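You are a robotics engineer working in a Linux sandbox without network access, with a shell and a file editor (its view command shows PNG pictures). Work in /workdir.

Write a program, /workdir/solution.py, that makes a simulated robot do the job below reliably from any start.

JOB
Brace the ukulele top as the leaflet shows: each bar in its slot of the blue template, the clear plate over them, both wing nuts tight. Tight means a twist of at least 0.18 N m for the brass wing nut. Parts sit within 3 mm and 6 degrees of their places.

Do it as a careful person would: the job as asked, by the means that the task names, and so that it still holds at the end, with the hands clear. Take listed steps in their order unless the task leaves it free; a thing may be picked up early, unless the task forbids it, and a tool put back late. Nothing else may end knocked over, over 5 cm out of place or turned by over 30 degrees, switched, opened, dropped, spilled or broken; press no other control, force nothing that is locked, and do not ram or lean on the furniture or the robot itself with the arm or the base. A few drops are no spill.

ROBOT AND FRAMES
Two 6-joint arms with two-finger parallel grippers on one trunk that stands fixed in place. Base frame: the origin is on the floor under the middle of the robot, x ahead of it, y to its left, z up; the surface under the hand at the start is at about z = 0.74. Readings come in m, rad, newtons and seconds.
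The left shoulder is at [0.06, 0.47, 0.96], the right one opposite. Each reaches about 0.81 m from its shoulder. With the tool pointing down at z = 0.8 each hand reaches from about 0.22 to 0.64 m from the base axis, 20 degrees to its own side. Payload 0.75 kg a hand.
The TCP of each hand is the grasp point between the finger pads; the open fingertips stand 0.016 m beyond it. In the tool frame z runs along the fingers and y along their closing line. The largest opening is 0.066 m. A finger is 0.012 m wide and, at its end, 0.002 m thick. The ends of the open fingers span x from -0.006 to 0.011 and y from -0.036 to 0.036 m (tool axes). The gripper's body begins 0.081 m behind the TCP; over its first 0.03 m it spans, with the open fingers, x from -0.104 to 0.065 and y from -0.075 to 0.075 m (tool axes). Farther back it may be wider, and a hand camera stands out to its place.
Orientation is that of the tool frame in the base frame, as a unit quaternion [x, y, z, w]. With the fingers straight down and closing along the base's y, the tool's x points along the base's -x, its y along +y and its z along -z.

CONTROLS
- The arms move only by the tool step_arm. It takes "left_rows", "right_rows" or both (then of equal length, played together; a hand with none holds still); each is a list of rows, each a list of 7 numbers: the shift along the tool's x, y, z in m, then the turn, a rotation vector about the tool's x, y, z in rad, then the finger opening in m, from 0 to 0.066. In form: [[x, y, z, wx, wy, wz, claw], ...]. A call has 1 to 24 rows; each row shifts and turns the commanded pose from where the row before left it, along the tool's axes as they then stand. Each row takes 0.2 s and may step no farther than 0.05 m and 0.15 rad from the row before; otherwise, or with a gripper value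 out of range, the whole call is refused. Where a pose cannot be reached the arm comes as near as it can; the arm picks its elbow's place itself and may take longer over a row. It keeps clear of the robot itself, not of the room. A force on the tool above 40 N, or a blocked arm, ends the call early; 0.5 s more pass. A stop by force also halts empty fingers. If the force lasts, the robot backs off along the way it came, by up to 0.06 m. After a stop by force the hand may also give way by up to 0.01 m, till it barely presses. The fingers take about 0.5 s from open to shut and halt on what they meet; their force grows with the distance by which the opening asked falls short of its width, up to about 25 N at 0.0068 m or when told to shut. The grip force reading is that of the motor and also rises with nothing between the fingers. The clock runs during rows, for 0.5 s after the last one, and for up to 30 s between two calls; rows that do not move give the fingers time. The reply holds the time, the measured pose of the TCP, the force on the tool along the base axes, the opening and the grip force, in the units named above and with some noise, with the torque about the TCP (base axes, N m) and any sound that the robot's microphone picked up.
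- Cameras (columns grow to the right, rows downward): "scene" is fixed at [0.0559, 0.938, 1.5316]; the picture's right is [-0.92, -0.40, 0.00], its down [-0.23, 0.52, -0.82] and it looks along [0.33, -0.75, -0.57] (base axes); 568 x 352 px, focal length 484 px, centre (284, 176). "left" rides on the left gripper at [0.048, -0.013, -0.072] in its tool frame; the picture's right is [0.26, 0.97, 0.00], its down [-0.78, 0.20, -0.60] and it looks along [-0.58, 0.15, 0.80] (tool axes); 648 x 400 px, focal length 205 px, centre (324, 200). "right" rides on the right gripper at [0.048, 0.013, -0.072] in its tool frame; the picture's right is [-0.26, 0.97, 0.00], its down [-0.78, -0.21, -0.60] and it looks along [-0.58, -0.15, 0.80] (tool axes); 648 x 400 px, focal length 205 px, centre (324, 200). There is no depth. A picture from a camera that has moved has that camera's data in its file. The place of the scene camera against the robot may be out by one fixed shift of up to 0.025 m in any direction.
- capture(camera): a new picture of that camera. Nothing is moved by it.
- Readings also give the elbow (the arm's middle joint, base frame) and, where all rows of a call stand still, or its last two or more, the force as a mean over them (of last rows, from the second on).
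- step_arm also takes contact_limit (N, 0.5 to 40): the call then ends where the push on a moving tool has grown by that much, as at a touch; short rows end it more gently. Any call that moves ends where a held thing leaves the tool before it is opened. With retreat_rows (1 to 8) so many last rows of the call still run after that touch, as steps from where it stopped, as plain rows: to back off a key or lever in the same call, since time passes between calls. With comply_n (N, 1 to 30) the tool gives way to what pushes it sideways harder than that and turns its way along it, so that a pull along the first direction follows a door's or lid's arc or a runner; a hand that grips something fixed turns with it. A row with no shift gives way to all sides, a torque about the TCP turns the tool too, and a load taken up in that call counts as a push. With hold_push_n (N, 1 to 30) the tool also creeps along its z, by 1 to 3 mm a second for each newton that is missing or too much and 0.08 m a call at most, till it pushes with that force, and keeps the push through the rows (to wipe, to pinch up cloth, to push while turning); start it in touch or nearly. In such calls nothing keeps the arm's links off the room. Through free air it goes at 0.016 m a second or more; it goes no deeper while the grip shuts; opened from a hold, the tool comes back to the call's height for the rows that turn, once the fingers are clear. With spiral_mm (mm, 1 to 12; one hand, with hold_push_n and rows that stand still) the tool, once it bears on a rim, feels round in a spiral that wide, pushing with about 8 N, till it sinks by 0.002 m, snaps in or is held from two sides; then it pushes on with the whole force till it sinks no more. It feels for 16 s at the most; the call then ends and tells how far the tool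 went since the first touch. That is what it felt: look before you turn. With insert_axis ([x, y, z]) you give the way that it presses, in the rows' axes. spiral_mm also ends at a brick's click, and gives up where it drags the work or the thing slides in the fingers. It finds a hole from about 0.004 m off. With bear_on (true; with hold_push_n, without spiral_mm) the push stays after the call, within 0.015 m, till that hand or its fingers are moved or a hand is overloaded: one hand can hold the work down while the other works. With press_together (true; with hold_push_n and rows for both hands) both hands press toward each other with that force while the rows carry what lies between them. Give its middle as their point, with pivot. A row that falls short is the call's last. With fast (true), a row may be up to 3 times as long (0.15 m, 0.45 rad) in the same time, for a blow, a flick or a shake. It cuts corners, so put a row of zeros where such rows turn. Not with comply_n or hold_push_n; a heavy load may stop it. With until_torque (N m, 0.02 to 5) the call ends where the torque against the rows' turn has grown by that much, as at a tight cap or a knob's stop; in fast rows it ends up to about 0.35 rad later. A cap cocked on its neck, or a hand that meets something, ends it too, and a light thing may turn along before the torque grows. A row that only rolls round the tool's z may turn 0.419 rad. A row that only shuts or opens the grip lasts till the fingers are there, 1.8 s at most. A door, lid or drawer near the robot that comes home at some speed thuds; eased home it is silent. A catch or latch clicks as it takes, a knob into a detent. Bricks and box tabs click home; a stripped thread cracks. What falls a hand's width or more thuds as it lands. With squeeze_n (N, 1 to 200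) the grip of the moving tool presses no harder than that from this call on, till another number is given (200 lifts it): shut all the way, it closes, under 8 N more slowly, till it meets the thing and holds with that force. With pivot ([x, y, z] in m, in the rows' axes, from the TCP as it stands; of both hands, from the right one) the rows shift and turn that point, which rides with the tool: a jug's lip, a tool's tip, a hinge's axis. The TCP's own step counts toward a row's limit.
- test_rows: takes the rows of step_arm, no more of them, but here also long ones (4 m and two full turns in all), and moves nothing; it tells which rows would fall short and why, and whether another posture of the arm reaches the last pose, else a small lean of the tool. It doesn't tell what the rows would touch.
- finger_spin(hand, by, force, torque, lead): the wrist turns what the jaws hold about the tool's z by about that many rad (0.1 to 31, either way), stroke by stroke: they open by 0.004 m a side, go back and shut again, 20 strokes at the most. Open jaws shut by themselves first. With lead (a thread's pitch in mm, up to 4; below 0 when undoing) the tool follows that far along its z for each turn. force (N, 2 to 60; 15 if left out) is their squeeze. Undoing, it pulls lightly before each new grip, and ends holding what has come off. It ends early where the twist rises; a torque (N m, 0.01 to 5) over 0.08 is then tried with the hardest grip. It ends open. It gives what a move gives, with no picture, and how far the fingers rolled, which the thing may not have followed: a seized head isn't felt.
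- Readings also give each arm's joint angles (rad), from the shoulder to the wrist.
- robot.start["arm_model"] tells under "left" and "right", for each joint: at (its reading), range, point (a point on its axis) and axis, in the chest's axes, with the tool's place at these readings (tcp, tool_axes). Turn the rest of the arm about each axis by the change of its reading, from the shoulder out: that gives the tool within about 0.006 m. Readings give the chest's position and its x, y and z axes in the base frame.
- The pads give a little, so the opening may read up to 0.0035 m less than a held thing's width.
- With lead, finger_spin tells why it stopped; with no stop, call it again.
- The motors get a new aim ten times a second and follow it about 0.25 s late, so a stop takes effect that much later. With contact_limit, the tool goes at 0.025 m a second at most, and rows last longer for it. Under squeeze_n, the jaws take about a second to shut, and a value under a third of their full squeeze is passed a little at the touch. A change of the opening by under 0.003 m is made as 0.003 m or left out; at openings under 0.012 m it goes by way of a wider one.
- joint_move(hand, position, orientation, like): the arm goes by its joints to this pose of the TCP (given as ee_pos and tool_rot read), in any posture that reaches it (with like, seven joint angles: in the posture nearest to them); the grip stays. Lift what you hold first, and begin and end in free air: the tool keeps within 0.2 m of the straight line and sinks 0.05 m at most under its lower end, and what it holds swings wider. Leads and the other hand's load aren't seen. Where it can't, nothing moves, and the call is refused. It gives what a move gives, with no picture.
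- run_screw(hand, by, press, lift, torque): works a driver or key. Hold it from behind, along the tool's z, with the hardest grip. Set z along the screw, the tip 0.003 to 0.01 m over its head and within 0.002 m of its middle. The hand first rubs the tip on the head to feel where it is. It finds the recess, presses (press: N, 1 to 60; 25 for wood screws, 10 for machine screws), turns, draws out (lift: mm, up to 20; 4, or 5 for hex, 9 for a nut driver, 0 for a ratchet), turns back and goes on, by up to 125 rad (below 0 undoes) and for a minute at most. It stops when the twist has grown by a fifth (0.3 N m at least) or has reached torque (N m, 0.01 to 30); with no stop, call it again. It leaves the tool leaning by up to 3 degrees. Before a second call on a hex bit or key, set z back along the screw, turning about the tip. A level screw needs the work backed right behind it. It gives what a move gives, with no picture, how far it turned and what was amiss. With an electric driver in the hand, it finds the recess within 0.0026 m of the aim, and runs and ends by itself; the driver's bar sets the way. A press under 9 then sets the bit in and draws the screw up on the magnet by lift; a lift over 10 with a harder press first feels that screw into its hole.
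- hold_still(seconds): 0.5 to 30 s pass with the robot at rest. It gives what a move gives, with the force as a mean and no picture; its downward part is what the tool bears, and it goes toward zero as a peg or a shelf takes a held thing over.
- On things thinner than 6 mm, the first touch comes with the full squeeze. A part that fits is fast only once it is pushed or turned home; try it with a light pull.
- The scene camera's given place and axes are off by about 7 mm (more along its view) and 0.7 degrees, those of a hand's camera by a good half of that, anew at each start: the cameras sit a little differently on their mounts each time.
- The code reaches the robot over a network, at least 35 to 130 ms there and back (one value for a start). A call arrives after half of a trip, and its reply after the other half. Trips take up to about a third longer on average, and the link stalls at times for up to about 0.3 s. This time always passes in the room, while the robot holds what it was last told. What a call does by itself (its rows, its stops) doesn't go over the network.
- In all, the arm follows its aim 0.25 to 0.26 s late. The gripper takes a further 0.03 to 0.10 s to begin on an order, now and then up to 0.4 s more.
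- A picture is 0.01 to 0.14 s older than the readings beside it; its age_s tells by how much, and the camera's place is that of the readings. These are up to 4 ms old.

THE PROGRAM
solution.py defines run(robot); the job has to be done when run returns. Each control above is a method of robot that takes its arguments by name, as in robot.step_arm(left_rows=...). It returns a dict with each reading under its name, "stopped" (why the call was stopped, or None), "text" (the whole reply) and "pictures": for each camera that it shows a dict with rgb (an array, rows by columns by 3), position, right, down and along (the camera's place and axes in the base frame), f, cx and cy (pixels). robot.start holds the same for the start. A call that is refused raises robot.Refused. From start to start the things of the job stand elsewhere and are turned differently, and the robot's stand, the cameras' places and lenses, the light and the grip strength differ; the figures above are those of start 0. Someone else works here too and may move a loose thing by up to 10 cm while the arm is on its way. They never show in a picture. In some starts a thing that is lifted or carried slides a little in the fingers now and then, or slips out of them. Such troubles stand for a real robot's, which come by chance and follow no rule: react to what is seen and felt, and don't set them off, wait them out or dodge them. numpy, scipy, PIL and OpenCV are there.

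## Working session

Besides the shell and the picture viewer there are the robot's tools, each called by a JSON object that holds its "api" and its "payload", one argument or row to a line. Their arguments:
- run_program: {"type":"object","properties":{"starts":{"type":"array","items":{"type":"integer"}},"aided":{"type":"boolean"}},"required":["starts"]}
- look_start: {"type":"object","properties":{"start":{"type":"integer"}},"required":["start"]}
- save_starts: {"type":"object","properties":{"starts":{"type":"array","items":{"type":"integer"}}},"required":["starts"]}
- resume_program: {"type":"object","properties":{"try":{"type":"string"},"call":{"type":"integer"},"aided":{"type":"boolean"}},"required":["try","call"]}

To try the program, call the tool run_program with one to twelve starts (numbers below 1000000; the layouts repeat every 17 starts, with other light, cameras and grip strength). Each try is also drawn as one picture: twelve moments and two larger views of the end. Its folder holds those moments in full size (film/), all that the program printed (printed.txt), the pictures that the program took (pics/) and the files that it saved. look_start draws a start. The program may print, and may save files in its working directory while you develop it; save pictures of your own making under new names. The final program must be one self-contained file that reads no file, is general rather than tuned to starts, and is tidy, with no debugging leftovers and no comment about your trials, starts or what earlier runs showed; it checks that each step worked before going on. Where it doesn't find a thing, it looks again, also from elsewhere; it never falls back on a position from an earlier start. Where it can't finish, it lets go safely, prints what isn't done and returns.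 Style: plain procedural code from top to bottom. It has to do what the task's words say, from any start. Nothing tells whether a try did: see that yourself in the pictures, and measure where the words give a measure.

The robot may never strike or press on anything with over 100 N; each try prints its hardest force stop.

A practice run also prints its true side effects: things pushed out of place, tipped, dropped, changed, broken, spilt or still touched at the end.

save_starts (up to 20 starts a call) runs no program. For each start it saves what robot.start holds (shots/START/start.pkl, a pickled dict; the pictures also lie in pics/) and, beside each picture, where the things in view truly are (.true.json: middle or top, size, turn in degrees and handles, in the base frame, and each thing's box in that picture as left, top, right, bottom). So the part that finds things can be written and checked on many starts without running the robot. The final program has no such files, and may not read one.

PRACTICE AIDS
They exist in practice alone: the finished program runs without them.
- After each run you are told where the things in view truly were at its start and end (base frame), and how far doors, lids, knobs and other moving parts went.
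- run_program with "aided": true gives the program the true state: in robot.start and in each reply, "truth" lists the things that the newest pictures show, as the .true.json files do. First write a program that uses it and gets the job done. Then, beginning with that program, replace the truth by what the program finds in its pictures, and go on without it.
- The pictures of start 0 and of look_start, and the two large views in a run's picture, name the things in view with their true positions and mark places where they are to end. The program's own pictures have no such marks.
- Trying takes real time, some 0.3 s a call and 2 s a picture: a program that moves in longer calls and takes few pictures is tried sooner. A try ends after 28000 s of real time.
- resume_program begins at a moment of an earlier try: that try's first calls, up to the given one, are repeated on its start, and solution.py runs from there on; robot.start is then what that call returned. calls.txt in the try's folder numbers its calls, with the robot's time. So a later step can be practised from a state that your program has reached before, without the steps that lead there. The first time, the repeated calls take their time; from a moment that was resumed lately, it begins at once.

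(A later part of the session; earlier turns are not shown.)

```bash
cd /workdir; cat src/40_move*
```

```text
# ---------------------------------------------------------------- moving parts about

DETOUR = 4.5                                # the price of putting a part down to take it anew


def placing(hand, kind, grip, targets):
    """The price of setting a part that is held so at the best of these poses on the jig, and that pose."""
    tip, upright, best = carry(grip, TIP), -grip[1][2, 2], (np.inf, None)
    if abs(grip[1][1, 1]) < 0.95 or upright < (0.955 if kind == "wing nut" else 0.62):
        return best
    price = (tip[0] / (0.03 if kind == "plate" else 0.02)) ** 2 + 3 * (1 - upright) + max(0.0, tip[2] - 2 * MM) / (1.5 * MM)
    for target in targets:
        pose = compose(compose(JOB["place"], target), grip)
        total = price + strain(hand, pose)
        if total < best[0] and reachable(hand, shifted(pose, 0.025 * UP)):
            if "brace" not in kind or clearance(pose, hand_points(15 * MM), clutter()[:2]) > 0:
                best = total, target
    return best


def outlook(hand, kind, grip, targets, detour=DETOUR):
    """The price of what is left to do with a part that is held so."""
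    return min(placing(hand, kind, grip, targets)[0], detour * (2 + grip[1][2, 2]))


def free_spots(kind):
    """Poses at which a part would lie flat and alone, with their prices. The bench's edge is near the
    board, and a pale brace or a shiny nut shows poorly on the jig's base."""
    prices = {0.0: 2 if "brace" in kind else np.inf, BOARD_TOP: 0, BASE_TOP: 5 * ("brace" in kind) + 1.5 * ("nut" in kind)}
    size = (PLATE_SHEET.max(0) if kind == "plate" else HALF[kind]) / MM + (8 if kind == "wing nut" else 5)
    footprint, solids = fill(block((-size[0], size[0]), (-size[1], size[1]), (0, 0)), 8 * MM), clutter()
    for x in np.arange(-0.123, 0.17, 0.04):
        for y in np.arange(-0.22, 0.27, 0.02):
            for heading in np.arange(0, 360, 45) * DEG:
                pose = compose(JOB["place"], (np.array([x, y, 0]), about_z(heading)))
                points = carry(pose, footprint)
                floor = ground(points)
                price = min(price if abs(floor - top).max() < MM else np.inf for top, price in prices.items())
                if price < np.inf and points[:, 0].min() > -0.135 and distances(points + (floor[0] + 6 * MM) * UP, solids).min() > 12 * MM:
                    yield price, shifted(pose, floor[0] * UP)


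def attitudes(kind, grip, any_side):
    """How a held part may be turned as it is let go: the price, its axes then, and its axes at rest.
    A bar or nut that is let go at a small tilt rights itself; failing that a nut can go on its side."""
    if kind in BARS:
        return [(30 * tilt ** 2, about_x(roll + tilt), about_x(roll))
                for tilt in np.array([0, 10, -10, 16, -16]) * DEG for roll in np.arange(4 if any_side else 1) * np.pi / 2]
    if kind == "plate" or grip[1][2, 2] < -0.8:
        return [(0.0, np.eye(3), np.eye(3))]
    hinge = unit(np.cross(UP, grip[1][:, 2]))
    return ([(4 * tilt ** 2, turn(tilt * hinge), np.eye(3)) for tilt in np.array([0, 14, 26, 34]) * DEG]
            + [(1.0, about_x(roll), about_x(roll)) for roll in np.array([90, -90, 125, -125]) * DEG])


def spare_of(kind):
    """How far the fingers open past a part's width to let go of it."""
    return (5 if kind == "wing nut" else 10) * MM


def choose_spot(thing, targets, any_side=False):
    """The pose in which to put a held part down, a bar upright unless any side will do, so that it
    can be taken anew and set at a target. None if the grip allows none."""
    kind, hand, grip = thing["kind"], thing["hand"], thing["grip"]
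    cloud, solids, best = hand_points(ARM[hand]["gap"] + spare_of(kind)), obstacles(), (np.inf, None)
    spots = list(free_spots(kind))
    for extra, held, end in attitudes(kind, grip, any_side):
        sequels = sorted([(price + outlook(taker, kind, other, targets), taker, other, hand_points(width + 12 * MM))
                          for price, other, width, _ in grips(kind, end[2], [0], 1) for taker in HANDS], key=lambda sequel: sequel[0])
        for rent, spot in spots:
            release, lying = [compose(spot, (height_of(kind, axes) * UP, axes)) for axes in (held, end)]
            pose = compose(release, grip)
            total = rent + strain(hand, pose) + extra * (21 if kind == "wing nut" and on_base(spot[0]) else 1)
            if total + sequels[0][0] < best[0] and pose[1][2, 2] < -0.4 and reachable(hand, shifted(pose, 0.03 * UP)):
                total += np.interp(clearance(pose, cloud, solids), [-4 * MM, -1.5 * MM], [8, 0], left=np.inf)
                for price, taker, other, opened in sequels:
                    again = compose(lying, other)
                    if total + price >= best[0]:
                        break
                    if total + price + strain(taker, again) < best[0] and clearance(shifted(again, 3 * MM * UP), opened, solids) > -1.5 * MM:
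                        best = total + price + strain(taker, again), release
    log("spot", kind, best[0], best[1] and show(best[1]))
    return best[1]


def put_down(thing, spot):
    hand = thing["hand"]
    if strain(hand, compose(spot, thing["grip"])) == np.inf:
        raise Setback(f"there is no place to put the {thing['kind']} down")
    park(OTHER[hand])
    travel(hand, shifted(compose(spot, thing["grip"]), 0.025 * UP))
    inspect_grip(thing, look(hand))
    pose = compose(spot, thing["grip"])
    settle(hand, shifted(pose, 7 * MM * UP), 0.01 * UP, 1.5 * MM, 3)
    close_in(hand, pose, 2 * MM)
    thing.update(hand=None, pose=spot, regrip=False)
    withdraw(hand, ARM[hand]["gap"] + spare_of(thing["kind"]), -pose[1][:, 2])


def choose_meeting(thing):
    """Where the hands can meet so that the empty one takes a part from its upper side.
    Returns the part's pose, the taker's grip and its opening."""
    kind, giver = thing["kind"], thing["hand"]
    holder = hand_solids(thing["grip"], ARM[giver]["gap"]) + hand_solids(thing["grip"], ARM[giver]["gap"] + 10 * MM)
    offers = []
    for price, grip, width, _ in grips(kind, UP, [0]):
        room = clearance(grip, hand_points(width + 18 * MM), holder)
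        if abs(grip[1][1, 1]) > 0.95 and room > 0:
            offers.append((price + 0.4 * max(0.0, 7 * MM - room) / MM, grip, width + 18 * MM))
    offers = sorted(offers, key=lambda offer: offer[0])[:40]
    solids, best = obstacles(), (np.inf,)
    middle = carry(invert(JOB["jig"]), np.array([0.3, 0, 0.74]))
    for position in [np.array([x, middle[1], z]) for x in (-0.06, 0.02) for z in (0.15, 0.22)]:
        for swing in np.arange(-90, 91, 30) * DEG:
            for tilt in np.arange(0, 91, 18) * DEG:
                for roll in np.arange(0, 360, 30) * DEG:
                    pose = position, about_z(bearing(giver, position) + swing) @ about_y(-tilt) @ DOWN @ about_z(roll)
                    own = strain(giver, pose) + 5 * position[2]
                    part = compose(pose, invert(thing["grip"]))
                    for price, grip, opening in offers:
                        if own + price > best[0]:
                            break
                        other = compose(part, grip)
                        total = own + price + strain(OTHER[giver], other)
                        if (total < best[0] and all(reachable(hand, shifted(at, -0.045 * at[1][:, 2]), WIDE) and clearance(at, hand_points(WIDE), solids) > 0.02
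                                                    for hand, at in ((giver, pose), (OTHER[giver], other)))):
                            best = total, part, grip, opening
    if best[0] == np.inf:
        raise Setback(f"the hands cannot meet to turn the {kind} upright")
    log("meeting", best[0], show(best[1]), show(best[2]), show(thing["grip"]))
    return best[1:]


def hand_over(thing):
    """Pass a part that lay on its side or back to the other hand, which takes it from its top."""
    kind, giver = thing["kind"], thing["hand"]
    taker, thing["regrip"] = OTHER[giver], True
    pose, grip, opening = choose_meeting(thing)
    travel(giver, compose(pose, thing["grip"]))
    inspect_grip(thing, look(giver))
    back = -compose(pose, grip)[1][:, 2]
    travel(taker, shifted(compose(pose_of(thing), grip), 0.04 * back), opening)
    view, pose = look(taker), pose_of(thing)
    across = level_shifts(6 * MM, 0.75 * MM) @ tool(taker)[1].T
    _, start = search_body([view], SHAPES[kind], [pose], tint_of(kind), across)[0]
    found, share, _ = fit_body([view], SHAPES[kind], start, tint_of(kind), (4, 3, 2, 2), spread_of(tool(taker), (4, 4, 1.5), (3, 3, 3)), slack=0.1 * MM)
    log("offered", share, show(pose), show(found), true_near(kind, pose[0]))
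    mark("offered")
    pose = found if share > 0.45 else pose
    settle(taker, shifted(compose(pose, grip), 0.018 * back), 0.015 * back, 1.5 * MM)
    close_in(taker, compose(pose, grip))
    grip = shut_on(taker, kind, pose)
    if grip is None:
        withdraw(taker, opening, back)
        park(taker)
        raise Setback(f"the other hand missed the {kind}")
    thing.update(hand=taker, grip=grip)
    withdraw(giver, ARM[giver]["gap"] + 12 * MM, -tool(giver)[1][:, 2])
    park(giver)
    inspect_grip(thing, look(taker))


def choose_cap_grip(bottle, hand, opening, places):
    """The grip on a bottle's cap by which it can be stood, unturned, at the first easy one of these
    places, or else at the least tight one. Returns the grip and the place."""
    cap, cloud, solids = SHAPES[bottle["kind"]][1].max(0), hand_points(opening), supports() + clutter(bottle)
    holds = [grip_at(0.68 * cap[2] * UP, UP, about_z(heading * DEG)[:, 0], lean) for heading in range(0, 360, 20) for lean in LEANS[3:-3]]
    best = (np.inf,)
    for place in places:
        for grip in holds:
            ends = [compose((end, np.eye(3)), grip) for end in (bottle["pose"][0], place)]
            price = 3 * grip[1][2, 2] + sum(strain(hand, shifted(end, rise * UP), opening) for end in ends for rise in (0, 0.06))
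            if price < best[0]:
                room = min(clearance(end, cloud, solids) for end in ends)
                price += np.interp(room, [-2 * MM, 2 * MM, 4 * MM], [60, 10, 0], left=np.inf)
                best = min(best, (price, grip, place), key=lambda option: option[0])
        if best[0] < 10:
            break
    if best[0] == np.inf:
        raise Setback(f"the {bottle['kind']} cannot be moved")
    log("bottle plan", best[0], show(best[1]), best[2] * 1000)
    return best[1:]


def take_bottle(bottle, places):
    """Lift a bottle by its cap, so that it can be stood at one of these places. Returns that place."""
    kind, hand, tint = bottle["kind"], nearer_hand(bottle["pose"][0]), np.zeros(4)
    views = look_from_both_sides(hand, bottle["pose"], 0.19, np.pi / 4)
    _, start = search_body(views, SHAPES[kind], [bottle["pose"]], tint, level_shifts(24 * MM, 1.5 * MM))[0]
    pose, share, _ = fit_body(views, SHAPES[kind], start, tint, (4, 3, 2, 2), spread_of(start, (4, 4, 1), (0.3, 0.3, 0.1)))
    log("bottle", share, show(pose), true_near("guitar polish bottle", pose[0]))
    if share < 0.3:
        raise Setback(f"the {kind} is not to be seen")
    bottle["pose"] = np.r_[pose[0][:2], HALF[kind][2]], np.eye(3)
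    width = 2 * SHAPES[kind][1][:, 0].max()
    opening = width + 20 * MM
    grip, place = choose_cap_grip(bottle, hand, opening, places)
    hold = compose(bottle["pose"], grip)
    travel(hand, shifted(hold, 0.045 * UP), opening)
    settle(hand, shifted(hold, 0.024 * UP), tolerance=1.5 * MM)
    close_in(hand, hold)
    set_fingers(hand, 0)
    log("bottle gap", ARM[hand]["gap"] * 1000)
    if abs(ARM[hand]["gap"] + PAD_GIVE - width) > 5 * MM:
        withdraw(hand, opening)
        raise Setback(f"the fingers missed the cap of the {kind}")
    bottle.update(hand=hand, grip=compose(invert(bottle["pose"]), tool(hand)))
    glide(hand, shifted(hold, 0.03 * UP), 5 * MM)
    return place


def stand_bottle(bottle, place):
    hand, pose = bottle["hand"], compose((place, np.eye(3)), bottle["grip"])
    travel(hand, shifted(pose, 0.025 * UP))
    settle(hand, shifted(pose, 7 * MM * UP), 0.01 * UP, 1.5 * MM, 3)
    close_in(hand, shifted(pose, -1 * MM * UP), 2 * MM)
    bottle.update(hand=None, pose=(place, np.eye(3)))
    withdraw(hand, ARM[hand]["gap"] + 20 * MM)
    mark("bottle stood")


def set_aside(bottle, spot):
    """Stand a bottle as far from this spot as the row of bottles allows."""
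    half = HALF[bottle["kind"]]
    places = level_grid(np.arange(-0.1, 0.2, 0.015), np.arange(0.34, 0.4, 0.015), half[2]).reshape(-1, 3)
    places = places[distances(places * [1, 1, 0.3], clutter(bottle)) > half[0] + 10 * MM]
    place = take_bottle(bottle, sorted(places, key=lambda place: -norm(place - spot)))
    JOB["aside"].append((bottle, bottle["pose"][0]))
    stand_bottle(bottle, place)


def return_bottles():
    """Put the bottles back, the last one first, as it may stand in the way of the others."""
    while JOB["aside"]:
        bottle, home = JOB["aside"][-1]
        stand_bottle(bottle, take_bottle(bottle, [home]))
        JOB["aside"].pop()


def drag(thing, hand, pose, way):
    """Press the shut fingers on a part, in this pose, and draw it this way."""
    log("drag", hand, show(pose), strain(hand, pose), way * 1000)
    park(OTHER[hand])
    travel(hand, shifted(pose, 0.03 * UP), 0)
    settle(hand, shifted(pose, 0.011 * UP), tolerance=2 * MM)
    sink(hand, pose, np.arange(9, -10, -1.5) * MM)
    glide(hand, shifted(aim_of(hand), -4 * MM * UP), 2 * MM)
    mark("pressed")
    glide(hand, shifted(aim_of(hand), way), 4 * MM)
    log("  dragged", show(tool(hand)), ARM[hand]["force"])
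    thing["pose"] = shifted(thing["pose"], 0.7 * way)
    withdraw(hand, 0)


def drag_plate(plate):
    """Drag the plate by one end toward the nearer arm."""
    hand = nearer_hand(plate["pose"][0])
    along = plate["pose"][1][:, 0] * np.sign(plate["pose"][1][1, 0]) * SIDE[hand]
    spot = plate["pose"][0] + 0.12 * along + PLATE_SHEET[-1, 2] * UP
    way = np.array([0.143, 0.205 * SIDE[hand], spot[2]]) - spot
    outward = about_z(bearing(hand, spot))
    poses = [grip_at(spot, UP, flip * outward[:, 1], flip * lean) for flip in (1, -1) for lean in LEANS]
    drag(plate, hand, min(poses, key=lambda pose: strain(hand, shifted(pose, -8 * MM * UP)) + 3 * pose[1][2, 2]), way)


def presses(hand, corners):
    """Poses in which the lower edge of the shut fingertips is on top of a solid, easiest first."""
    spot = np.r_[corners.mean(0)[:2], corners[:, 2].max()]
    poses = [grip_at(spot, UP, about_z(heading * DEG)[:, 0], lean * DEG) for heading in range(0, 360, 15) for lean in range(-50, 51, 5)]
    poses = [shifted(pose, 5 * MM * np.clip(20 * pose[1][2, 0], -1, 1) * pose[1][:, 0]) for pose in poses]
    return sorted([pose for pose in poses if reachable(hand, shifted(pose, -4 * MM * UP))],
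                  key=lambda pose: strain(hand, pose) + 3 * pose[1][2, 2])


def choose_drag(thing, hand):
    """The hand's pose and the way by which to drag a part over free ground, toward more room
    and an easier reach. None if there are none."""
    kind, pose = thing["kind"], thing["pose"]
    points, solids, cloud = spine(kind, pose), supports() + clutter(thing), hand_points(0)
    starts = [start for part in SHAPES[kind] for start in presses(hand, carry(pose, part)) if clearance(start, cloud, solids) > 0]
    ways = [length * about_z(angle * DEG)[:, 0] for length in (0.025, 0.05) for angle in range(0, 360, 15)]
    ways.sort(key=lambda way: abs(norm(from_shoulder(hand, pose[0] + way)) - 0.55) - distances(points + way + 0.02 * UP, solids).min())
    for way in ways:
        swept = np.vstack([points + share * way for share in np.arange(0.2, 1.3, 0.2)])
        if swept[:, 0].min() > -0.125 and np.ptp(ground(swept)) < MM and distances(swept + 3 * MM * UP, solids).min() > 6 * MM:
            for start in starts:
                stops = [shifted(start, shift) for shift in (0.03 * UP, 0.5 * way, way)]
                if all(reachable(hand, stop) and clearance(stop, cloud, solids) > 0 for stop in stops):
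                    return start, way
    return None


def shove(thing):
    """Turn a part by shutting the jaws on it at a twist; where they have no room even for that, drag it out."""
    _, hand, *hold = choose_grip(thing, lambda *_: 0.0, TWISTS)
    if hand is None:
        hand = nearer_hand(thing["pose"][0])
        plan = choose_drag(thing, hand)
        if plan is None:
            forget(thing)
            raise Setback(f"neither hand can get at the {thing['kind']}")
        return drag(thing, hand, *plan)
    grasp(thing, hand, *hold)
    thing.update(hand=None, pose=grounded(thing["kind"], pose_of(thing)))
    withdraw(hand, hold[1])


def make_room(thing):
    """For a part that no hand can take as it is: set aside the bottle next to it, or else shift the part."""
    bottle = min(JOB["bottles"], key=lambda bottle: norm(bottle["pose"][0] - thing["pose"][0]))
    if any(bottle is other for other, _ in JOB["aside"]) or norm(bottle["pose"][0] - thing["pose"][0]) > 0.11:
        shove(thing)
    else:
        set_aside(bottle, thing["pose"][0])


def pick_up(thing, targets, limit):
    """Lift a part by the grip that best suits its targets, after making room for that if need be."""
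    kind = thing["kind"]
    for attempt in range(4):
        study(nearer_hand(thing["pose"][0]), thing)
        price, hand, *hold = choose_grip(thing, lambda hand, grip: outlook(hand, kind, grip, targets, limit))
        if kind == "plate" and price > 3 + 2 * attempt and attempt < 3 and thing["pose"][0][2] < BASE_TOP:
            drag_plate(thing)
        elif hand is None:
            make_room(thing)
        else:
            grasp(thing, hand, *hold)
            return lift(thing)
    raise Setback(f"neither hand can get at the {kind}")


def bring(kind, targets):
    """Get a part of this kind into a hand, so held that it can be set at one of these poses on the
    jig. Returns the part and that pose."""
    thing = next_part(kind)
    for regrips in range(5):
        limit = DETOUR * (1 + regrips + 2 * (kind == "plate"))
        if not thing["hand"]:
            pick_up(thing, targets, limit)
        price, target = placing(thing["hand"], kind, thing["grip"], targets)
        log("held", kind, price)
        if price < limit + 1 and not thing.get("regrip"):
            return thing, target
        spot = choose_spot(thing, targets)
        if spot is None and kind in BARS and not thing.get("regrip"):
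            mark("before hand-over")
            hand_over(thing)
            spot = choose_spot(thing, targets)
        put_down(thing, spot or choose_spot(thing, targets, any_side=True) or thing["pose"])
    raise Setback(f"no good hold on the {kind} was found")
```

```bash
cd /workdir; cat src/00_head* src/10_arm*
```

```text
"""Brace the ukulele top: seven bars into their slots, the clear plate, two wing nuts.

Lengths are in metres. "World" is the jig's own frame: origin on the table under the
jig's middle, y along the instrument toward its lower bout, z up.
"""
from itertools import product

import cv2
import numpy as np
from scipy import ndimage
from scipy.interpolate import CubicSpline
from scipy.optimize import least_squares
from scipy.spatial.transform import Rotation

MM = 0.001
DEG = np.pi / 180
UP = np.array([0.0, 0.0, 1.0])
DOWN = np.diag([-1.0, 1.0, -1.0])          # tool axes with the fingers straight down
HANDS = ("left", "right")
SIDE = {"left": 1, "right": -1}
OTHER = {"left": "right", "right": "left"}
WIDE = 0.066                               # largest finger opening

JOB = {}                                   # the robot and what is known of the work
ARM = {}                                   # state and calibration of each arm


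class Setback(Exception):
    """A step did not work, and may be tried again."""


def turn(vector):
    return cv2.Rodrigues(np.asarray(vector, float))[0]


def turn_of(matrix):
    return Rotation.from_matrix(matrix).as_rotvec()


def about_x(angle):
    c, s = np.cos(angle), np.sin(angle)
    return np.array([[1, 0, 0], [0, c, -s], [0, s, c]])


def about_y(angle):
    c, s = np.cos(angle), np.sin(angle)
    return np.array([[c, 0, s], [0, 1, 0], [-s, 0, c]])


def about_z(angle):
    c, s = np.cos(angle), np.sin(angle)
    return np.array([[c, -s, 0], [s, c, 0], [0, 0, 1]])


def norm(vectors):
    return np.linalg.norm(vectors, axis=-1)


def unit(vectors):
    return vectors / (norm(vectors)[..., None] + 1e-12)


def compose(a, b):
    """Pose b, given in frame a, expressed in a's parent. A pose is (position, axes)."""
    return a[0] + a[1] @ b[0], a[1] @ b[1]


def invert(pose):
    return -pose[1].T @ pose[0], pose[1].T


def carry(pose, points):
    return pose[0] + points @ pose[1].T


def shifted(pose, shift):
    return pose[0] + shift, pose[1]


def nudged(pose, step):
    """A pose shifted by step[:3] and turned about its own origin by step[3:]."""
    return pose[0] + step[:3], turn(step[3:]) @ pose[1]


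def heading_of(pose):
    return np.arctan2(pose[1][1, 0], pose[1][0, 0])


def difference(a, b):
    """The step that nudges pose b onto pose a."""
    return np.r_[a[0] - b[0], turn_of(a[1] @ b[1].T)]


# ---------------------------------------------------------------- the arms

UPPER_ARM, FOREARM, WRIST_TO_TCP = 0.3059, 0.3000, 0.1997
ELBOW_CRANK = 0.1974
WRIST_AXES = np.array([[0.0, 0, 1], [0, 1, 0], [-1, 0, 0]])
# Joints: waist, upper arm's rise, elbow's bend, forearm roll, wrist pitch, wrist roll.
JOINT_LOW = np.array([-2.9, 0.19, 0.33, -2.0, 0.22, -2.95])
JOINT_HIGH = np.array([2.9, 2.2, 2.5, 2.0, 2.12, 2.95])
DEAD_BAND = np.array([1.3, 11.0, 6.5, 2.5, 3.3, 3.0]) * 1e-3     # half widths, from friction
DROOP = np.array([0.0, 19.0, -5.0, 0.0, -1.0, 0.0]) * 1e-3
RUN_UP = 6e-3                               # least travel of a joint in a careful approach
SPARE = 0.03                                # how far past the limits a joint may be aimed

# Calibration: joint offsets, give under gravity, camera mount, pose of the jig.
OFFSET, GIVE, MOUNT, STAND = slice(0, 6), slice(6, 8), slice(8, 14), slice(14, 20)
PRIOR = np.r_[1e-4, [0.8 * DEG] * 2, [2.5 * DEG] * 3, 0.006, 0.006, [4 * MM] * 3, [0.3 * DEG] * 3,
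              0.03, 0.03, 0.006, 0.4 * DEG, 0.4 * DEG, 5 * DEG]


def shoulder(hand):
    return np.array([0.06, 0.47 * SIDE[hand], 0.96])


def forward(hand, q):
    """Tool pose in the base frame for these joint angles."""
    upper = about_z(q[0]) @ about_y(-q[1])
    fore = upper @ about_y(q[2])
    axes = fore @ about_x(q[3]) @ about_y(q[4]) @ about_x(q[5]) @ WRIST_AXES
    return shoulder(hand) + upper[:, 0] * UPPER_ARM + fore[:, 0] * FOREARM + axes[:, 2] * WRIST_TO_TCP, axes


def inverse(hand, pose):
    """Joint angles for a tool pose in the base frame; a straight arm where it is too far."""
    d = pose[0] - WRIST_TO_TCP * pose[1][:, 2] - shoulder(hand)
    waist = np.arctan2(d[1], d[0])
    bend = np.arccos(np.clip((d @ d - UPPER_ARM ** 2 - FOREARM ** 2) / (2 * UPPER_ARM * FOREARM), -1, 1))
    rise = np.arctan2(d[2], np.hypot(d[0], d[1])) + np.arctan2(FOREARM * np.sin(bend), UPPER_ARM + FOREARM * np.cos(bend))
    rest = (about_z(waist) @ about_y(bend - rise)).T @ pose[1]
    pitch = np.arccos(np.clip(rest[0, 2], -1, 1))
    roll = np.arctan2(rest[1, 2], -rest[2, 2])
    rest = (about_x(roll) @ about_y(pitch)).T @ rest
    return np.array([waist, rise, bend, roll, pitch, np.arctan2(rest[2, 1], rest[1, 1])])


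def joint_errors(q, fit):
    """True joint angles less the ones that are read."""
    errors = fit[OFFSET].copy()
    errors[1] += fit[GIVE][0] * (np.cos(q[1]) - 0.8)
    errors[2] += fit[GIVE][1] * (np.cos(q[2] - q[1]) - 0.9)
    return errors


def jig_in_base(fit):
    return nudged(JOB["jig"], fit[STAND])


def tool_at(hand, q, fit=None):
    """True tool pose in the world for these joint readings."""
    fit = ARM[hand]["fit"] if fit is None else fit
    return compose(invert(jig_in_base(fit)), forward(hand, q + joint_errors(q, fit)))


def joints_for(hand, pose):
    """The joint readings at which the tool truly has this pose in the world."""
    fit = ARM[hand]["fit"]
    q = inverse(hand, compose(jig_in_base(fit), pose))
    return q - joint_errors(q, fit)


def tool(hand):
    return tool_at(hand, ARM[hand]["q"])


def position_jacobian(hand, q):
    here = forward(hand, q)[0]
    return np.array([forward(hand, q + step)[0] - here for step in np.eye(6) * 1e-6]).T / 1e-6


def note(reply):
    """Take in a reply's readings; the finely read position sharpens the joint angles."""
    for hand in HANDS:
        a, mirror = reply[hand + "_joint angles"], -SIDE[hand]
        q = np.array([mirror * a[0], np.pi / 2 - ELBOW_CRANK - a[1], a[3] - ELBOW_CRANK, mirror * a[4], a[5], mirror * a[6]])
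        jac = position_jacobian(hand, q)
        q += np.linalg.solve(jac.T @ jac + 0.04 * np.eye(6), jac.T @ (reply[hand + "_ee_pos"] - forward(hand, q)[0]))
        ARM[hand].update(q=q, angles=[float(angle) for angle in a], gap=reply[hand + "_finger_gap"],
                         force=np.array(reply[hand + "_ft_force"]), torque=np.array(reply[hand + "_torque"]))
    return reply


def take_over(hand):
    """Start from where the arm stands, after the robot has set the commanded pose itself."""
    arm = ARM[hand]
    arm.update(command=forward(hand, arm["q"]), goal=arm["q"].copy(), way=np.zeros(6), squared=False)


def square_up(hand):
    """Name the commanded pose outright, in free air: after a stop it is known only roughly."""
    arm = ARM[hand]
    position, axes = arm["command"]
    note(JOB["robot"].joint_move(hand=hand, position=position.tolist(), like=arm["angles"],
                                 orientation=Rotation.from_matrix(axes).as_quat().tolist()))
    arm["squared"] = True


def pressing(hand):
    return ARM[hand]["force"][2] > 12


def play(hand, aims, opening=None, rest=0, **options):
    """Command a series of joint angles, one row or more for each. False if the torque asked for ended it."""
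    arm = ARM[hand]
    arm["opening"] = float(np.clip(arm["opening"] if opening is None else opening, 0, WIDE))
    rows = []
    for aim in list(aims) + list(aims[-1:]) * rest:
        (start, axes), end = arm["command"], forward(hand, np.clip(aim, JOINT_LOW - SPARE, JOINT_HIGH + SPARE))
        shift, spin = end[0] - start, turn_of(axes.T @ end[1])
        rolls = norm(spin[:2]) + norm(shift) < 1e-7
        count = int(max(norm(shift) / 0.049, norm(spin) / (0.41 if rolls else 0.149))) + 1
        for _ in range(count):
            row = np.r_[axes.T @ shift, spin] / count
            rows.append([*map(float, row * (abs(row) > 1e-8)), arm["opening"]])
            axes = axes @ turn(spin / count)
        arm["command"] = end
    for first in range(0, len(rows), 24):
        reply = note(JOB["robot"].step_arm(**{hand + "_rows": rows[first:first + 24]}, **options))
        if reply["stopped"] or "out of reach" in reply["text"]:
            take_over(hand)
            if "until_torque" in options and "torque" in str(reply["stopped"]):
                return False
            arm["barred"].append(aims[-1])
            raise Setback(f"the {hand} arm stopped: {reply['stopped'] or 'out of reach'}")
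    return True


def follow(hand, path, opening=None, rest=0, **options):
    """Lead the joints along a path, aiming past it by the friction that holds each back."""
    arm = ARM[hand]
    aims = []
    for q in path:
        arm["way"] = np.where(abs(q - arm["goal"]) > 0.3e-3, np.sign(q - arm["goal"]), arm["way"])
        arm["goal"] = q
        aims.append(q + arm["way"] * DEAD_BAND + arm["trim"])
    return play(hand, aims, opening, rest, **options)


def line(hand, start, end, pace):
    """Joint path along the straight line between two poses, in steps of at most pace."""
    step = difference(end, start)
    count = int(max(norm(step[:3]) / pace, norm(step[3:]) / (4 * pace))) + 1
    return [joints_for(hand, nudged(start, step * (i + 1) / count)) for i in range(count)]


def aim_of(hand):
    return tool_at(hand, ARM[hand]["goal"])


def glide(hand, pose, pace=0.012, opening=None, rest=0):
    return follow(hand, line(hand, aim_of(hand), pose, pace), opening, rest)


def set_fingers(hand, opening, rest=1, **options):
    arm = ARM[hand]
    return play(hand, [inverse(hand, arm["command"])], opening, rest, **options)


def approach(hand, pose, back):
    """Come to a pose from a little way back, so that friction holds each joint on a known side.
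    The miss trims the aim of later moves; it is returned."""
    arm = ARM[hand]
    goal = joints_for(hand, pose)
    run_up = joints_for(hand, shifted(pose, back)) - goal
    start = np.where(abs(run_up) > RUN_UP, run_up, np.where(run_up > 1.5e-3, RUN_UP, -RUN_UP))
    run_up *= start * run_up > 0
    follow(hand, [goal + start] * 2 + [goal + 0.6 * run_up + 0.4 * (start - run_up)]
           + [goal + share * run_up for share in (0.33, 0.17, 0.07, 0)])
    short = (goal - arm["q"]) * (not pressing(hand))
    arm["trim"] = np.clip(arm["trim"] + short * np.minimum(0.4 + 50 * abs(short), 0.8), -0.04, 0.04)
    return difference(pose, tool(hand))


def settle(hand, pose, back=0.015 * UP, tolerance=1 * MM, tries=4):
    """Approach a pose in free air until the miss across the way in is within tolerance."""
    for _ in range(tries):
        miss = approach(hand, pose, back)
        along = miss[:3] @ unit(back)
        if pressing(hand) or max(norm(miss[:3] - along * unit(back)), abs(along) / 2, 0.06 * norm(miss[3:])) < tolerance:
            return


def sink(hand, pose, heights):
    """Lower the hand through these heights over a pose, the first two in free air. False as soon as it bears on something."""
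    arm, free = ARM[hand], []
    for height in heights:
        glide(hand, shifted(pose, height * UP), 0.7 * MM)
        borne = arm["force"][2] / 4 + (tool(hand)[0][2] - pose[0][2] - height) / (3 * MM)
        log("  down", height * 1000, (tool(hand)[0] - pose[0] - height * UP) * 1000, arm["force"], borne)
        if len(free) < 2:
            free.append(borne)
        elif borne - np.mean(free) > 1.7:
            return False
    return True


def close_in(hand, pose, pace=3 * MM):
    """Glide to a pose, and make up some of what friction or a load leaves short.
    Where the hand meets something on its way down, it eases off instead."""
    arm = ARM[hand]
    if not pressing(hand):
        glide(hand, pose, pace)
    aim = inverse(hand, arm["command"])
    for share in (0.7, 0.5):
        if norm(pose[0] - tool(hand)[0]) > 1.5 * MM and arm["force"][2] < 7:
            aim = aim + share * (arm["goal"] - arm["q"])
            play(hand, [aim], rest=1)
    if pressing(hand):
        log("  easing", arm["force"])
        play(hand, [inverse(hand, shifted(arm["command"], (arm["force"][2] - 5) / 3 * MM * UP))], rest=1)
```

```bash
cd /workdir; cat src/30_grasp*; cat runs/033_start120/printed.txt | head -40
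```

```text
# ---------------------------------------------------------------- taking hold

PAD_GIVE = 1.1 * MM                         # the opening reads this much under a held part's width
LEANS = np.arange(-49, 50, 7) * DEG
SKEWS = np.arange(-35, 36, 7) * DEG
TWISTS = np.array([-50, -35, -18, 18, 35, 50]) * DEG


def grip_at(point, up, across, lean):
    """Tool pose in a part's frame: fingertips at the point, closing along across, coming from up
    and leaning about the closing line."""
    along = -turn(lean * across) @ up
    axes = np.c_[np.cross(across, along), across, along]
    return point - axes @ TIP, axes


def nut_grips(up, skews):
    """A nut is held by its wing tips, by the hub's sides if it stands, or by the hub's faces if it lies."""
    found, normal = [], unit(up * [0, 1, 1])
    for flip in (1, -1):
        for lean in LEANS:
            dip = abs(np.sin(lean)) * MM
            if up[2] > 0.9:
                sides = grip_at((3 * dip - 5.5 * MM) * UP, UP, np.array([0.0, flip, 0]), lean)
                found.append((lean ** 2, sides if abs(lean) > DEG else (sides[0] * UP, sides[1]), 15 * MM, 6 * MM))
            for skew in skews:
                price, swing = 1 + lean ** 2 + (skew / 0.3) ** 2, turn(skew * np.cross(normal, [1, 0, 0]))
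                wings = grip_at(2.5 * (MM * UP + dip * normal), swing @ normal, flip * swing[:, 0], lean)
                beyond = 3.5 * MM + HALF["wing nut"][0] * abs(wings[1][0, 2])
                found.append((price + 8 * (1 - swing @ normal @ up), shifted(wings, beyond * wings[1][:, 2]), 34 * MM, 5 * MM))
                if abs(up[2]) < 0.8:
                    level = unit(UP - up * up[2])
                    swing = turn(skew * np.cross(up, level))
                    faces = grip_at(NUT_HUB + up * (2 * dip + (2 - 5 * abs(up[2])) * MM), swing @ up, flip * swing @ level, lean)
                    found.append((price, faces, abs(faces[1][2, 1]) * 9 * MM + norm(faces[1][:2, 1]) * 15 * MM, 5.5 * MM))
    return found


def grips(kind, up, skews=SKEWS, places=9, twists=(0.0,)):
    """Ways to hold a part from the side that faces along up (in its own frame), cheapest first.
    The hand may lean along the part, be skewed across it, or be twisted so that the jaws turn it.
    Each is its price, the grip, the width between the fingers, and how deep they go."""
    if kind == "wing nut":
        return sorted(nut_grips(up, skews), key=lambda option: option[0])
    half, found = HALF[kind], []
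    face = 1 + int(abs(up[2]) > abs(up[1]))
    normal = np.eye(3)[face] * np.sign(up[face])
    depth = 15 * MM if kind == "plate" else min(8.5 * MM, 2 * half[face] - 1.5 * MM)
    offsets = np.linspace(-1, 1, places) * (half[0] - 10 * MM) * (places > 1)
    for skew, twist, lean, flip in product(skews, twists, LEANS, (1, -1)):
        top, across = (turn(twist * normal) @ about_x(skew) @ axis for axis in (normal, np.cross(normal, [flip, 0, 0])))
        edge, side = about_z(abs(skew))[:2, :2] @ [half[face], half[3 - face]]
        grip = grip_at(top * (edge - depth + 5 * MM * abs(np.sin(lean))), top, across, lean)
        price = lean ** 2 + (skew / 0.25) ** 2 + (twist / 0.5) ** 2 + 2 * (1 - top @ up)
        width = 2 * side / np.cos(twist) + 12 * MM * abs(np.tan(twist))
        found += [(price + ((abs(offset) - 11 * MM * (normal[2] < 1)) / 0.06) ** 2, shifted(grip, [offset, 0, 0]), width, depth) for offset in offsets]
    return sorted(found, key=lambda option: option[0])


def squared(kind, grip, gap=None):
    """The grip once the jaws are shut: they centre the part and turn two of its sides to the pads,
    or jam on two edges. The gap between them tells which. A nut's wing tips stay as they are."""
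    position, axes = invert(grip)
    half = HALF[kind]
    spans = list(np.diag(half))
    if gap is not None and kind in BARS:
        spans += [half * [0, 1, 1], half * [0, 1, -1]]
    span = min(spans, key=lambda span: np.arccos(min(abs(axes[1] @ unit(span)), 1))
               + (0 if gap is None else min(abs(2 * norm(span) - PAD_GIVE - gap) / (3 * MM), 1.0)))
    axis = axes @ unit(span) * np.sign(axes[1] @ span)
    swing = turn(np.cross(axis, [0, 1, 0]) / np.sinc(np.arccos(min(axis[1], 1)) / np.pi))
    if kind == "wing nut" and span[0]:
        swing = np.eye(3)
    middle = axes @ NUT_HUB * (kind == "wing nut")
    return invert((TIP + (swing @ (position + middle - TIP)) * [1, 0, 1] - swing @ middle, swing @ axes))


def fit_fingers(pose, width, depth, floors, others):
    """The widest opening and the deepest reach for which there is room at a grasp:
    their price, the opening, and how far short of the full depth the fingers stay."""
    options = [(extra + 8 * MM / (depth - short), width + spare * MM, short)
               for spare, extra in ((16, 0), (10, 0.3), (6, 1), (3.5, 2)) for short in np.linspace(0, depth - 1.2 * MM, int(depth / (1.3 * MM)) + 1)]
    best = (np.inf, None, None)
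    for price, opening, short in options[-1:] + sorted(options[:-1]):
        if price < best[0]:
            at, (points, margins) = shifted(pose, short * UP), hand_points(opening)
            room = distances(carry(at, points), others)
            if np.all(room > 0.35 * margins - 0.5 * MM) and clearance(at, (points, margins), floors) > -0.7 * MM:
                best = min(best, (price + 0.5 * max(0.0, 3 * MM - (room - margins).min()) / MM, opening, short), key=lambda option: option[0])
            elif best[1] is None:
                break
    return best


def turned_by_jaws(kind, pose, jaws):
    """Where a bar lies once jaws that stand twisted to it have shut."""
    tip = carry(jaws, TIP)
    twist = (np.arctan2(jaws[1][1, 1], jaws[1][0, 1]) - heading_of(pose)) % np.pi - np.pi / 2
    return compose((tip, about_z(twist)), shifted(pose, -tip)) if abs(twist) > 10 * DEG and kind != "wing nut" else pose


def choose_grip(thing, sequel, twists=(0.0,)):
    """The cheapest way to pick a part up; sequel(hand, grip) prices what is then to be done with it.
    Returns the price, hand, grip, opening, and the depth of the hold; an infinite price if there is none."""
    kind, up = thing["kind"], thing["pose"][1][2]
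    floors, others, best = supports(), clutter(thing), (np.inf, None)
    for price, grip, width, depth in grips(kind, up, twists=twists):
        if price + 0.5 > best[0]:
            break
        pose = compose(thing["pose"], grip)
        if any(twists) and distances(spine(kind, turned_by_jaws(kind, thing["pose"], pose)) + 2 * MM * UP, floors + others).min() < 5 * MM:
            continue
        for hand in HANDS:
            total = price + strain(hand, pose, width + 16 * MM) + 0.3 * thing["tries"] * JOB["chance"].random()
            if total + 0.5 < best[0] and total + 0.5 + sequel(hand, squared(kind, grip)) < best[0]:
                extra, opening, short = fit_fingers(pose, width, depth, floors, others)
                if total + extra < best[0] and reachable(hand, shifted(pose, 0.04 * UP), opening):
                    final = shifted(grip, short * up)
                    total += extra + sequel(hand, squared(kind, final))
                    best = min(best, (total, hand, final, opening, depth - short), key=lambda option: option[0])
    log("plan", kind, best[0], *([best[1], show(best[2]), best[3] * 1000, best[4] * 1000] if best[1] else []))
    return best


def refine(kind, pose, view, height=1 * MM):
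    """The pose of a part that should be just ahead of the fingers, and the share that agrees."""
    swing = 3 * MM / HALF[kind][0]
    turned = [nudged(pose, np.r_[0, 0, 0, 0, 0, angle]) for angle in np.linspace(-swing, swing, 5)]
    tint = tint_of(kind, pose[0])
    _, start = search_body([view], SHAPES[kind], turned, tint, level_shifts(7 * MM, 0.75 * MM))[0]
    spread = np.array([5 * MM, 5 * MM, height, 0.7 * DEG, 0.7 * DEG, swing])
    found, share, _ = fit_body([view], SHAPES[kind], start, tint, (4, 3, 2, 2), spread, slack=0.1 * MM)
    log("refine", kind, show(found), share, difference(found, pose)[:3] * 1000, true_near(kind, found[0]))
    return found, share


def shut_on(hand, kind, pose):
    """Shut the jaws on a part at this pose. Returns the grip, or None if they hold nothing."""
    set_fingers(hand, 0)
    log("gap", kind, ARM[hand]["gap"] * 1000, difference(aim_of(hand), tool(hand))[:3] * 1000, ARM[hand]["force"])
    return squared(kind, compose(invert(pose), tool(hand)), ARM[hand]["gap"]) if ARM[hand]["gap"] > 3 * MM else None


def withdraw(hand, opening, way=UP):
    """Open the fingers and draw them away."""
    set_fingers(hand, opening)
    path = line(hand, tool(hand), shifted(tool(hand), 0.04 * way), 8 * MM)
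    follow(hand, [np.clip(q, JOINT_LOW, JOINT_HIGH) for q in path])


def grasp(thing, hand, grip, opening, depth):
    """Take hold of a part where it lies. Glare can hide it from above; if it does so again, with the
    part just seen from both sides, the hand goes by those views."""
    kind = thing["kind"]
    thing["tries"] += 1
    park(OTHER[hand])
    travel(hand, shifted(compose(thing["pose"], grip), 0.035 * UP), opening)
    found, share = refine(kind, thing["pose"], look(hand))
    thing["hidden"] = share < 0.4 and not thing.get("hidden")
    if thing["hidden"]:
        raise Setback(f"the {kind} does not show between the fingers")
    if share >= 0.4:
        thing["pose"] = found
    pose = compose(thing["pose"], grip)
    settle(hand, shifted(pose, 0.016 * UP), tolerance=min(1.5 * MM, (opening - 4 * MM) / 14))
    close_in(hand, shifted(pose, -0.5 * max(0.0, 5 * MM - depth) * UP))
    grip = shut_on(hand, kind, turned_by_jaws(kind, thing["pose"], pose))
    if grip is None:
        withdraw(hand, opening)
        if thing["share"] < 0.65:
            JOB["barren"].append(thing["pose"][0])
            forget(thing)
        raise Setback(f"the fingers missed the {kind}")
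    thing.update(hand=hand, grip=grip)


def rolls_for_gap(kind, pose, gap):
    """The turns about its length by which a held part may differ from this pose: a bar may be a
    quarter turn round, if the gap between the fingers suits that."""
    width = 2 * HALF[kind][[2, 1]] @ abs(pose[1][1, 1:])
    return (0, np.pi / 2, -np.pi / 2) if kind in BARS and abs(width - PAD_GIVE - gap) < 1.2 * MM else (0,)


def inspect_grip(thing, view):
    """Make sure that a part is still held, and fit its outline in the hand's own picture."""
    kind, pose = thing["kind"], invert(thing["grip"])
    if view["gap"] < 3 * MM:
        raise Setback(f"the {kind} has slipped out")
    own, parts, tint = [{**view, "camera": camera_mount(view["hand"])}], SHAPES[kind], tint_of(kind)
    along = unit(np.array([pose[1][0, 0], 0, pose[1][2, 0]]) if kind != "wing nut" else np.array([1.0, 0, 0]))
    frame = None, np.c_[along, [0, 1, 0], np.cross(along, [0, 1, 0])]
    found, share, _ = fit_body(own, parts, pose, tint, (8, 6, 4, 3, 2, 2), spread_of(frame, (4, 0.4, 0.8), (1.5, 0.8, 0.7)), slack=0.05 * MM)
    if share < 0.7:
        tipped = [compose((TIP, about_y(angle * DEG)), (pose[0] - TIP, pose[1] @ about_x(roll)))
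                  for angle in range(-30, 31, 3) for roll in rolls_for_gap(kind, pose, view["gap"])]
        shifts = level_grid(np.arange(-14, 15) * MM, np.arange(-4, 7, 2) * MM, 0.0).reshape(-1, 3) @ frame[1][:, [0, 2, 1]].T
        _, start = search_body(own, parts, tipped, tint, shifts)[0]
        slid, better, _ = fit_body(own, parts, start, tint, (4, 3, 2, 2), spread_of(frame, (3, 0.4, 1.5), (1.5, 2, 0.7)), slack=0.05 * MM)
        log("  slid?", better, difference(slid, pose) * 1000)
        if better > share + 0.15:
            found, share = slid, better
    log("grip", kind, share, difference(found, pose) * 1000, show(compose(tool(view["hand"]), found)), true_near(kind, pose_of(thing)[0]))
    if share > 0.4:
        thing["grip"] = invert(found)


def lift(thing):
    hand = thing["hand"]
    glide(hand, shifted(aim_of(hand), 0.04 * UP), (4 if thing["kind"] == "plate" else 8) * MM)
    inspect_grip(thing, look(hand))
clear plate: the left arm stopped: stopped in row 6 (left hand): the force on the tool passed its limit at 40 N (the readings are from after the stop); the commanded pose is now the measured one
clear plate: there is no place to put the plate down
clear plate: there is no place to put the plate down
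clear plate: there is no place to put the plate down
clear plate: there is no place to put the plate down
clear plate: there is no place to put the plate down
clear plate: there is no place to put the plate down
clear plate: there is no place to put the plate down
clear plate: there is no place to put the plate down
clear plate: there is no place to put the plate down
taking the hands away: there is no place to put the plate down
taking the hands away: there is no place to put the plate down
taking the hands away: there is no place to put the plate down
Not done: clear plate; right wing nut on its stud; left wing nut on its stud; right wing nut run down; left wing nut tight; right wing nut tight; check of both wing nuts; taking the hands away
```

```bash
cd /workdir; grep -n "" runs/033_start120/log.txt | awk -F: '$1>0' | grep -n -i "plate\|SETBACK\|detour\|MARK" | cut -c1-330 | tail -60 | head -45; tail -30 runs/033_start120/calls.txt | cut -c1-200
```

```text
190:190:[356 752s]   detour 128 -12.53 (-15.3,-29.8,121.6 y-137.8 p0.0 r-165.7) (-226.1,-428.9,260.0 y177.9 p0.0 r180.0) [43. 43.]
191:191:[362 774s] study plate (175.0,-0.1,25.2 y90.0 p-0.1 r0.2) 0.883 None
192:192:[362 774s] plan plate 12.821 right (-65.2,1.8,14.6 y10.2 p18.4 r150.3) 36.109 3.709
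200:200:[375 797s] MARK pressed
202:202:[382 811s] study plate (166.3,29.0,25.9 y91.9 p0.0 r0.6) 0.837 None
203:203:[382 811s] plan plate 9.768 left (60.8,2.9,16.1 y-10.8 p-26.0 r156.5) 41.122 6.218
211:211:[392 827s] MARK pressed
213:213:[399 839s] study plate (162.9,42.4,25.6 y92.4 p-0.1 r0.8) 0.835 None
214:214:[399 839s] plan plate 7.336 left (42.0,2.9,16.1 y-10.8 p-26.0 r156.5) 41.122 6.218
224:224:[411 856s] MARK pressed
226:226:[418 868s] study plate (157.4,59.1,25.9 y93.6 p0.0 r1.1) 0.894 None
227:227:[418 868s] plan plate 4.898 left (32.0,1.1,9.2 y167.7 p40.5 r-161.5) 39.761 9.982
228:228:[421 876s] refine plate (157.6,60.3,22.8 y93.2 p-2.1 r1.1) 0.497 [ 0.21  1.25 -3.13] None
229:229:[427 885s] gap plate 22.2 [-1.55  0.22 -1.99] [-7.3  2.9  6.5]
230:230:[429 888s] grip plate 0.766 [  0.5    0.07   0.14  -6.29 -24.42   6.4 ] (155.7,63.9,42.8 y92.7 p0.7 r-11.9) None
231:231:[429 888s] held plate 1.355
234:234:[430 889s] SETBACK clear plate the left arm stopped: stopped in row 6 (left hand): the force on the tool passed its limit at 40 N (the readings are from after the stop); the commanded pose is now the measured one 
239:239:[434 894s] held plate inf
240:240:[434 894s] spot plate inf None
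241:241:[434 894s] spot plate inf None
242:242:[434 894s] SETBACK clear plate there is no place to put the plate down 
246:246:[437 899s] held plate inf
247:247:[437 899s] spot plate inf None
248:248:[437 899s] spot plate inf None
249:249:[437 899s] SETBACK clear plate there is no place to put the plate down 
251:251:[438 902s] held plate inf
252:252:[438 902s] spot plate inf None
253:253:[438 902s] spot plate inf None
254:254:[438 902s] SETBACK clear plate there is no place to put the plate down 
256:256:[439 905s] held plate inf
257:257:[439 905s] spot plate inf None
258:258:[439 905s] spot plate inf None
259:259:[439 905s] SETBACK clear plate there is no place to put the plate down 
261:261:[440 908s] held plate inf
262:262:[440 908s] spot plate inf None
263:263:[440 908s] spot plate inf None
264:264:[440 908s] SETBACK clear plate there is no place to put the plate down 
266:266:[441 911s] held plate inf
267:267:[441 911s] spot plate inf None
268:268:[441 911s] spot plate inf None
269:269:[441 911s] SETBACK clear plate there is no place to put the plate down 
271:271:[442 914s] held plate inf
272:272:[442 914s] spot plate inf None
273:273:[442 914s] spot plate inf None
274:274:[442 914s] SETBACK clear plate there is no place to put the plate down 
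420 875.5 s step_arm
421 875.6 s capture
422 877.7 s step_arm
423 879.7 s step_arm
424 881.5 s step_arm
425 882.4 s step_arm
426 883.4 s step_arm
427 884.6 s step_arm
428 887.5 s step_arm
429 887.5 s capture
430 889.3 s step_arm
431 890.2 s step_arm
432 891.2 s step_arm
433 893.0 s step_arm
434 893.8 s joint_move
435 896.6 s step_arm
436 897.5 s step_arm
437 899.3 s step_arm
438 902.4 s step_arm
439 905.2 s step_arm
440 908.0 s step_arm
441 910.9 s step_arm
442 913.8 s step_arm
443 916.8 s step_arm
444 919.7 s step_arm
445 922.7 s step_arm
446 924.6 s step_arm
447 925.5 s step_arm
448 927.5 s step_arm
449 928.5 s step_arm
```

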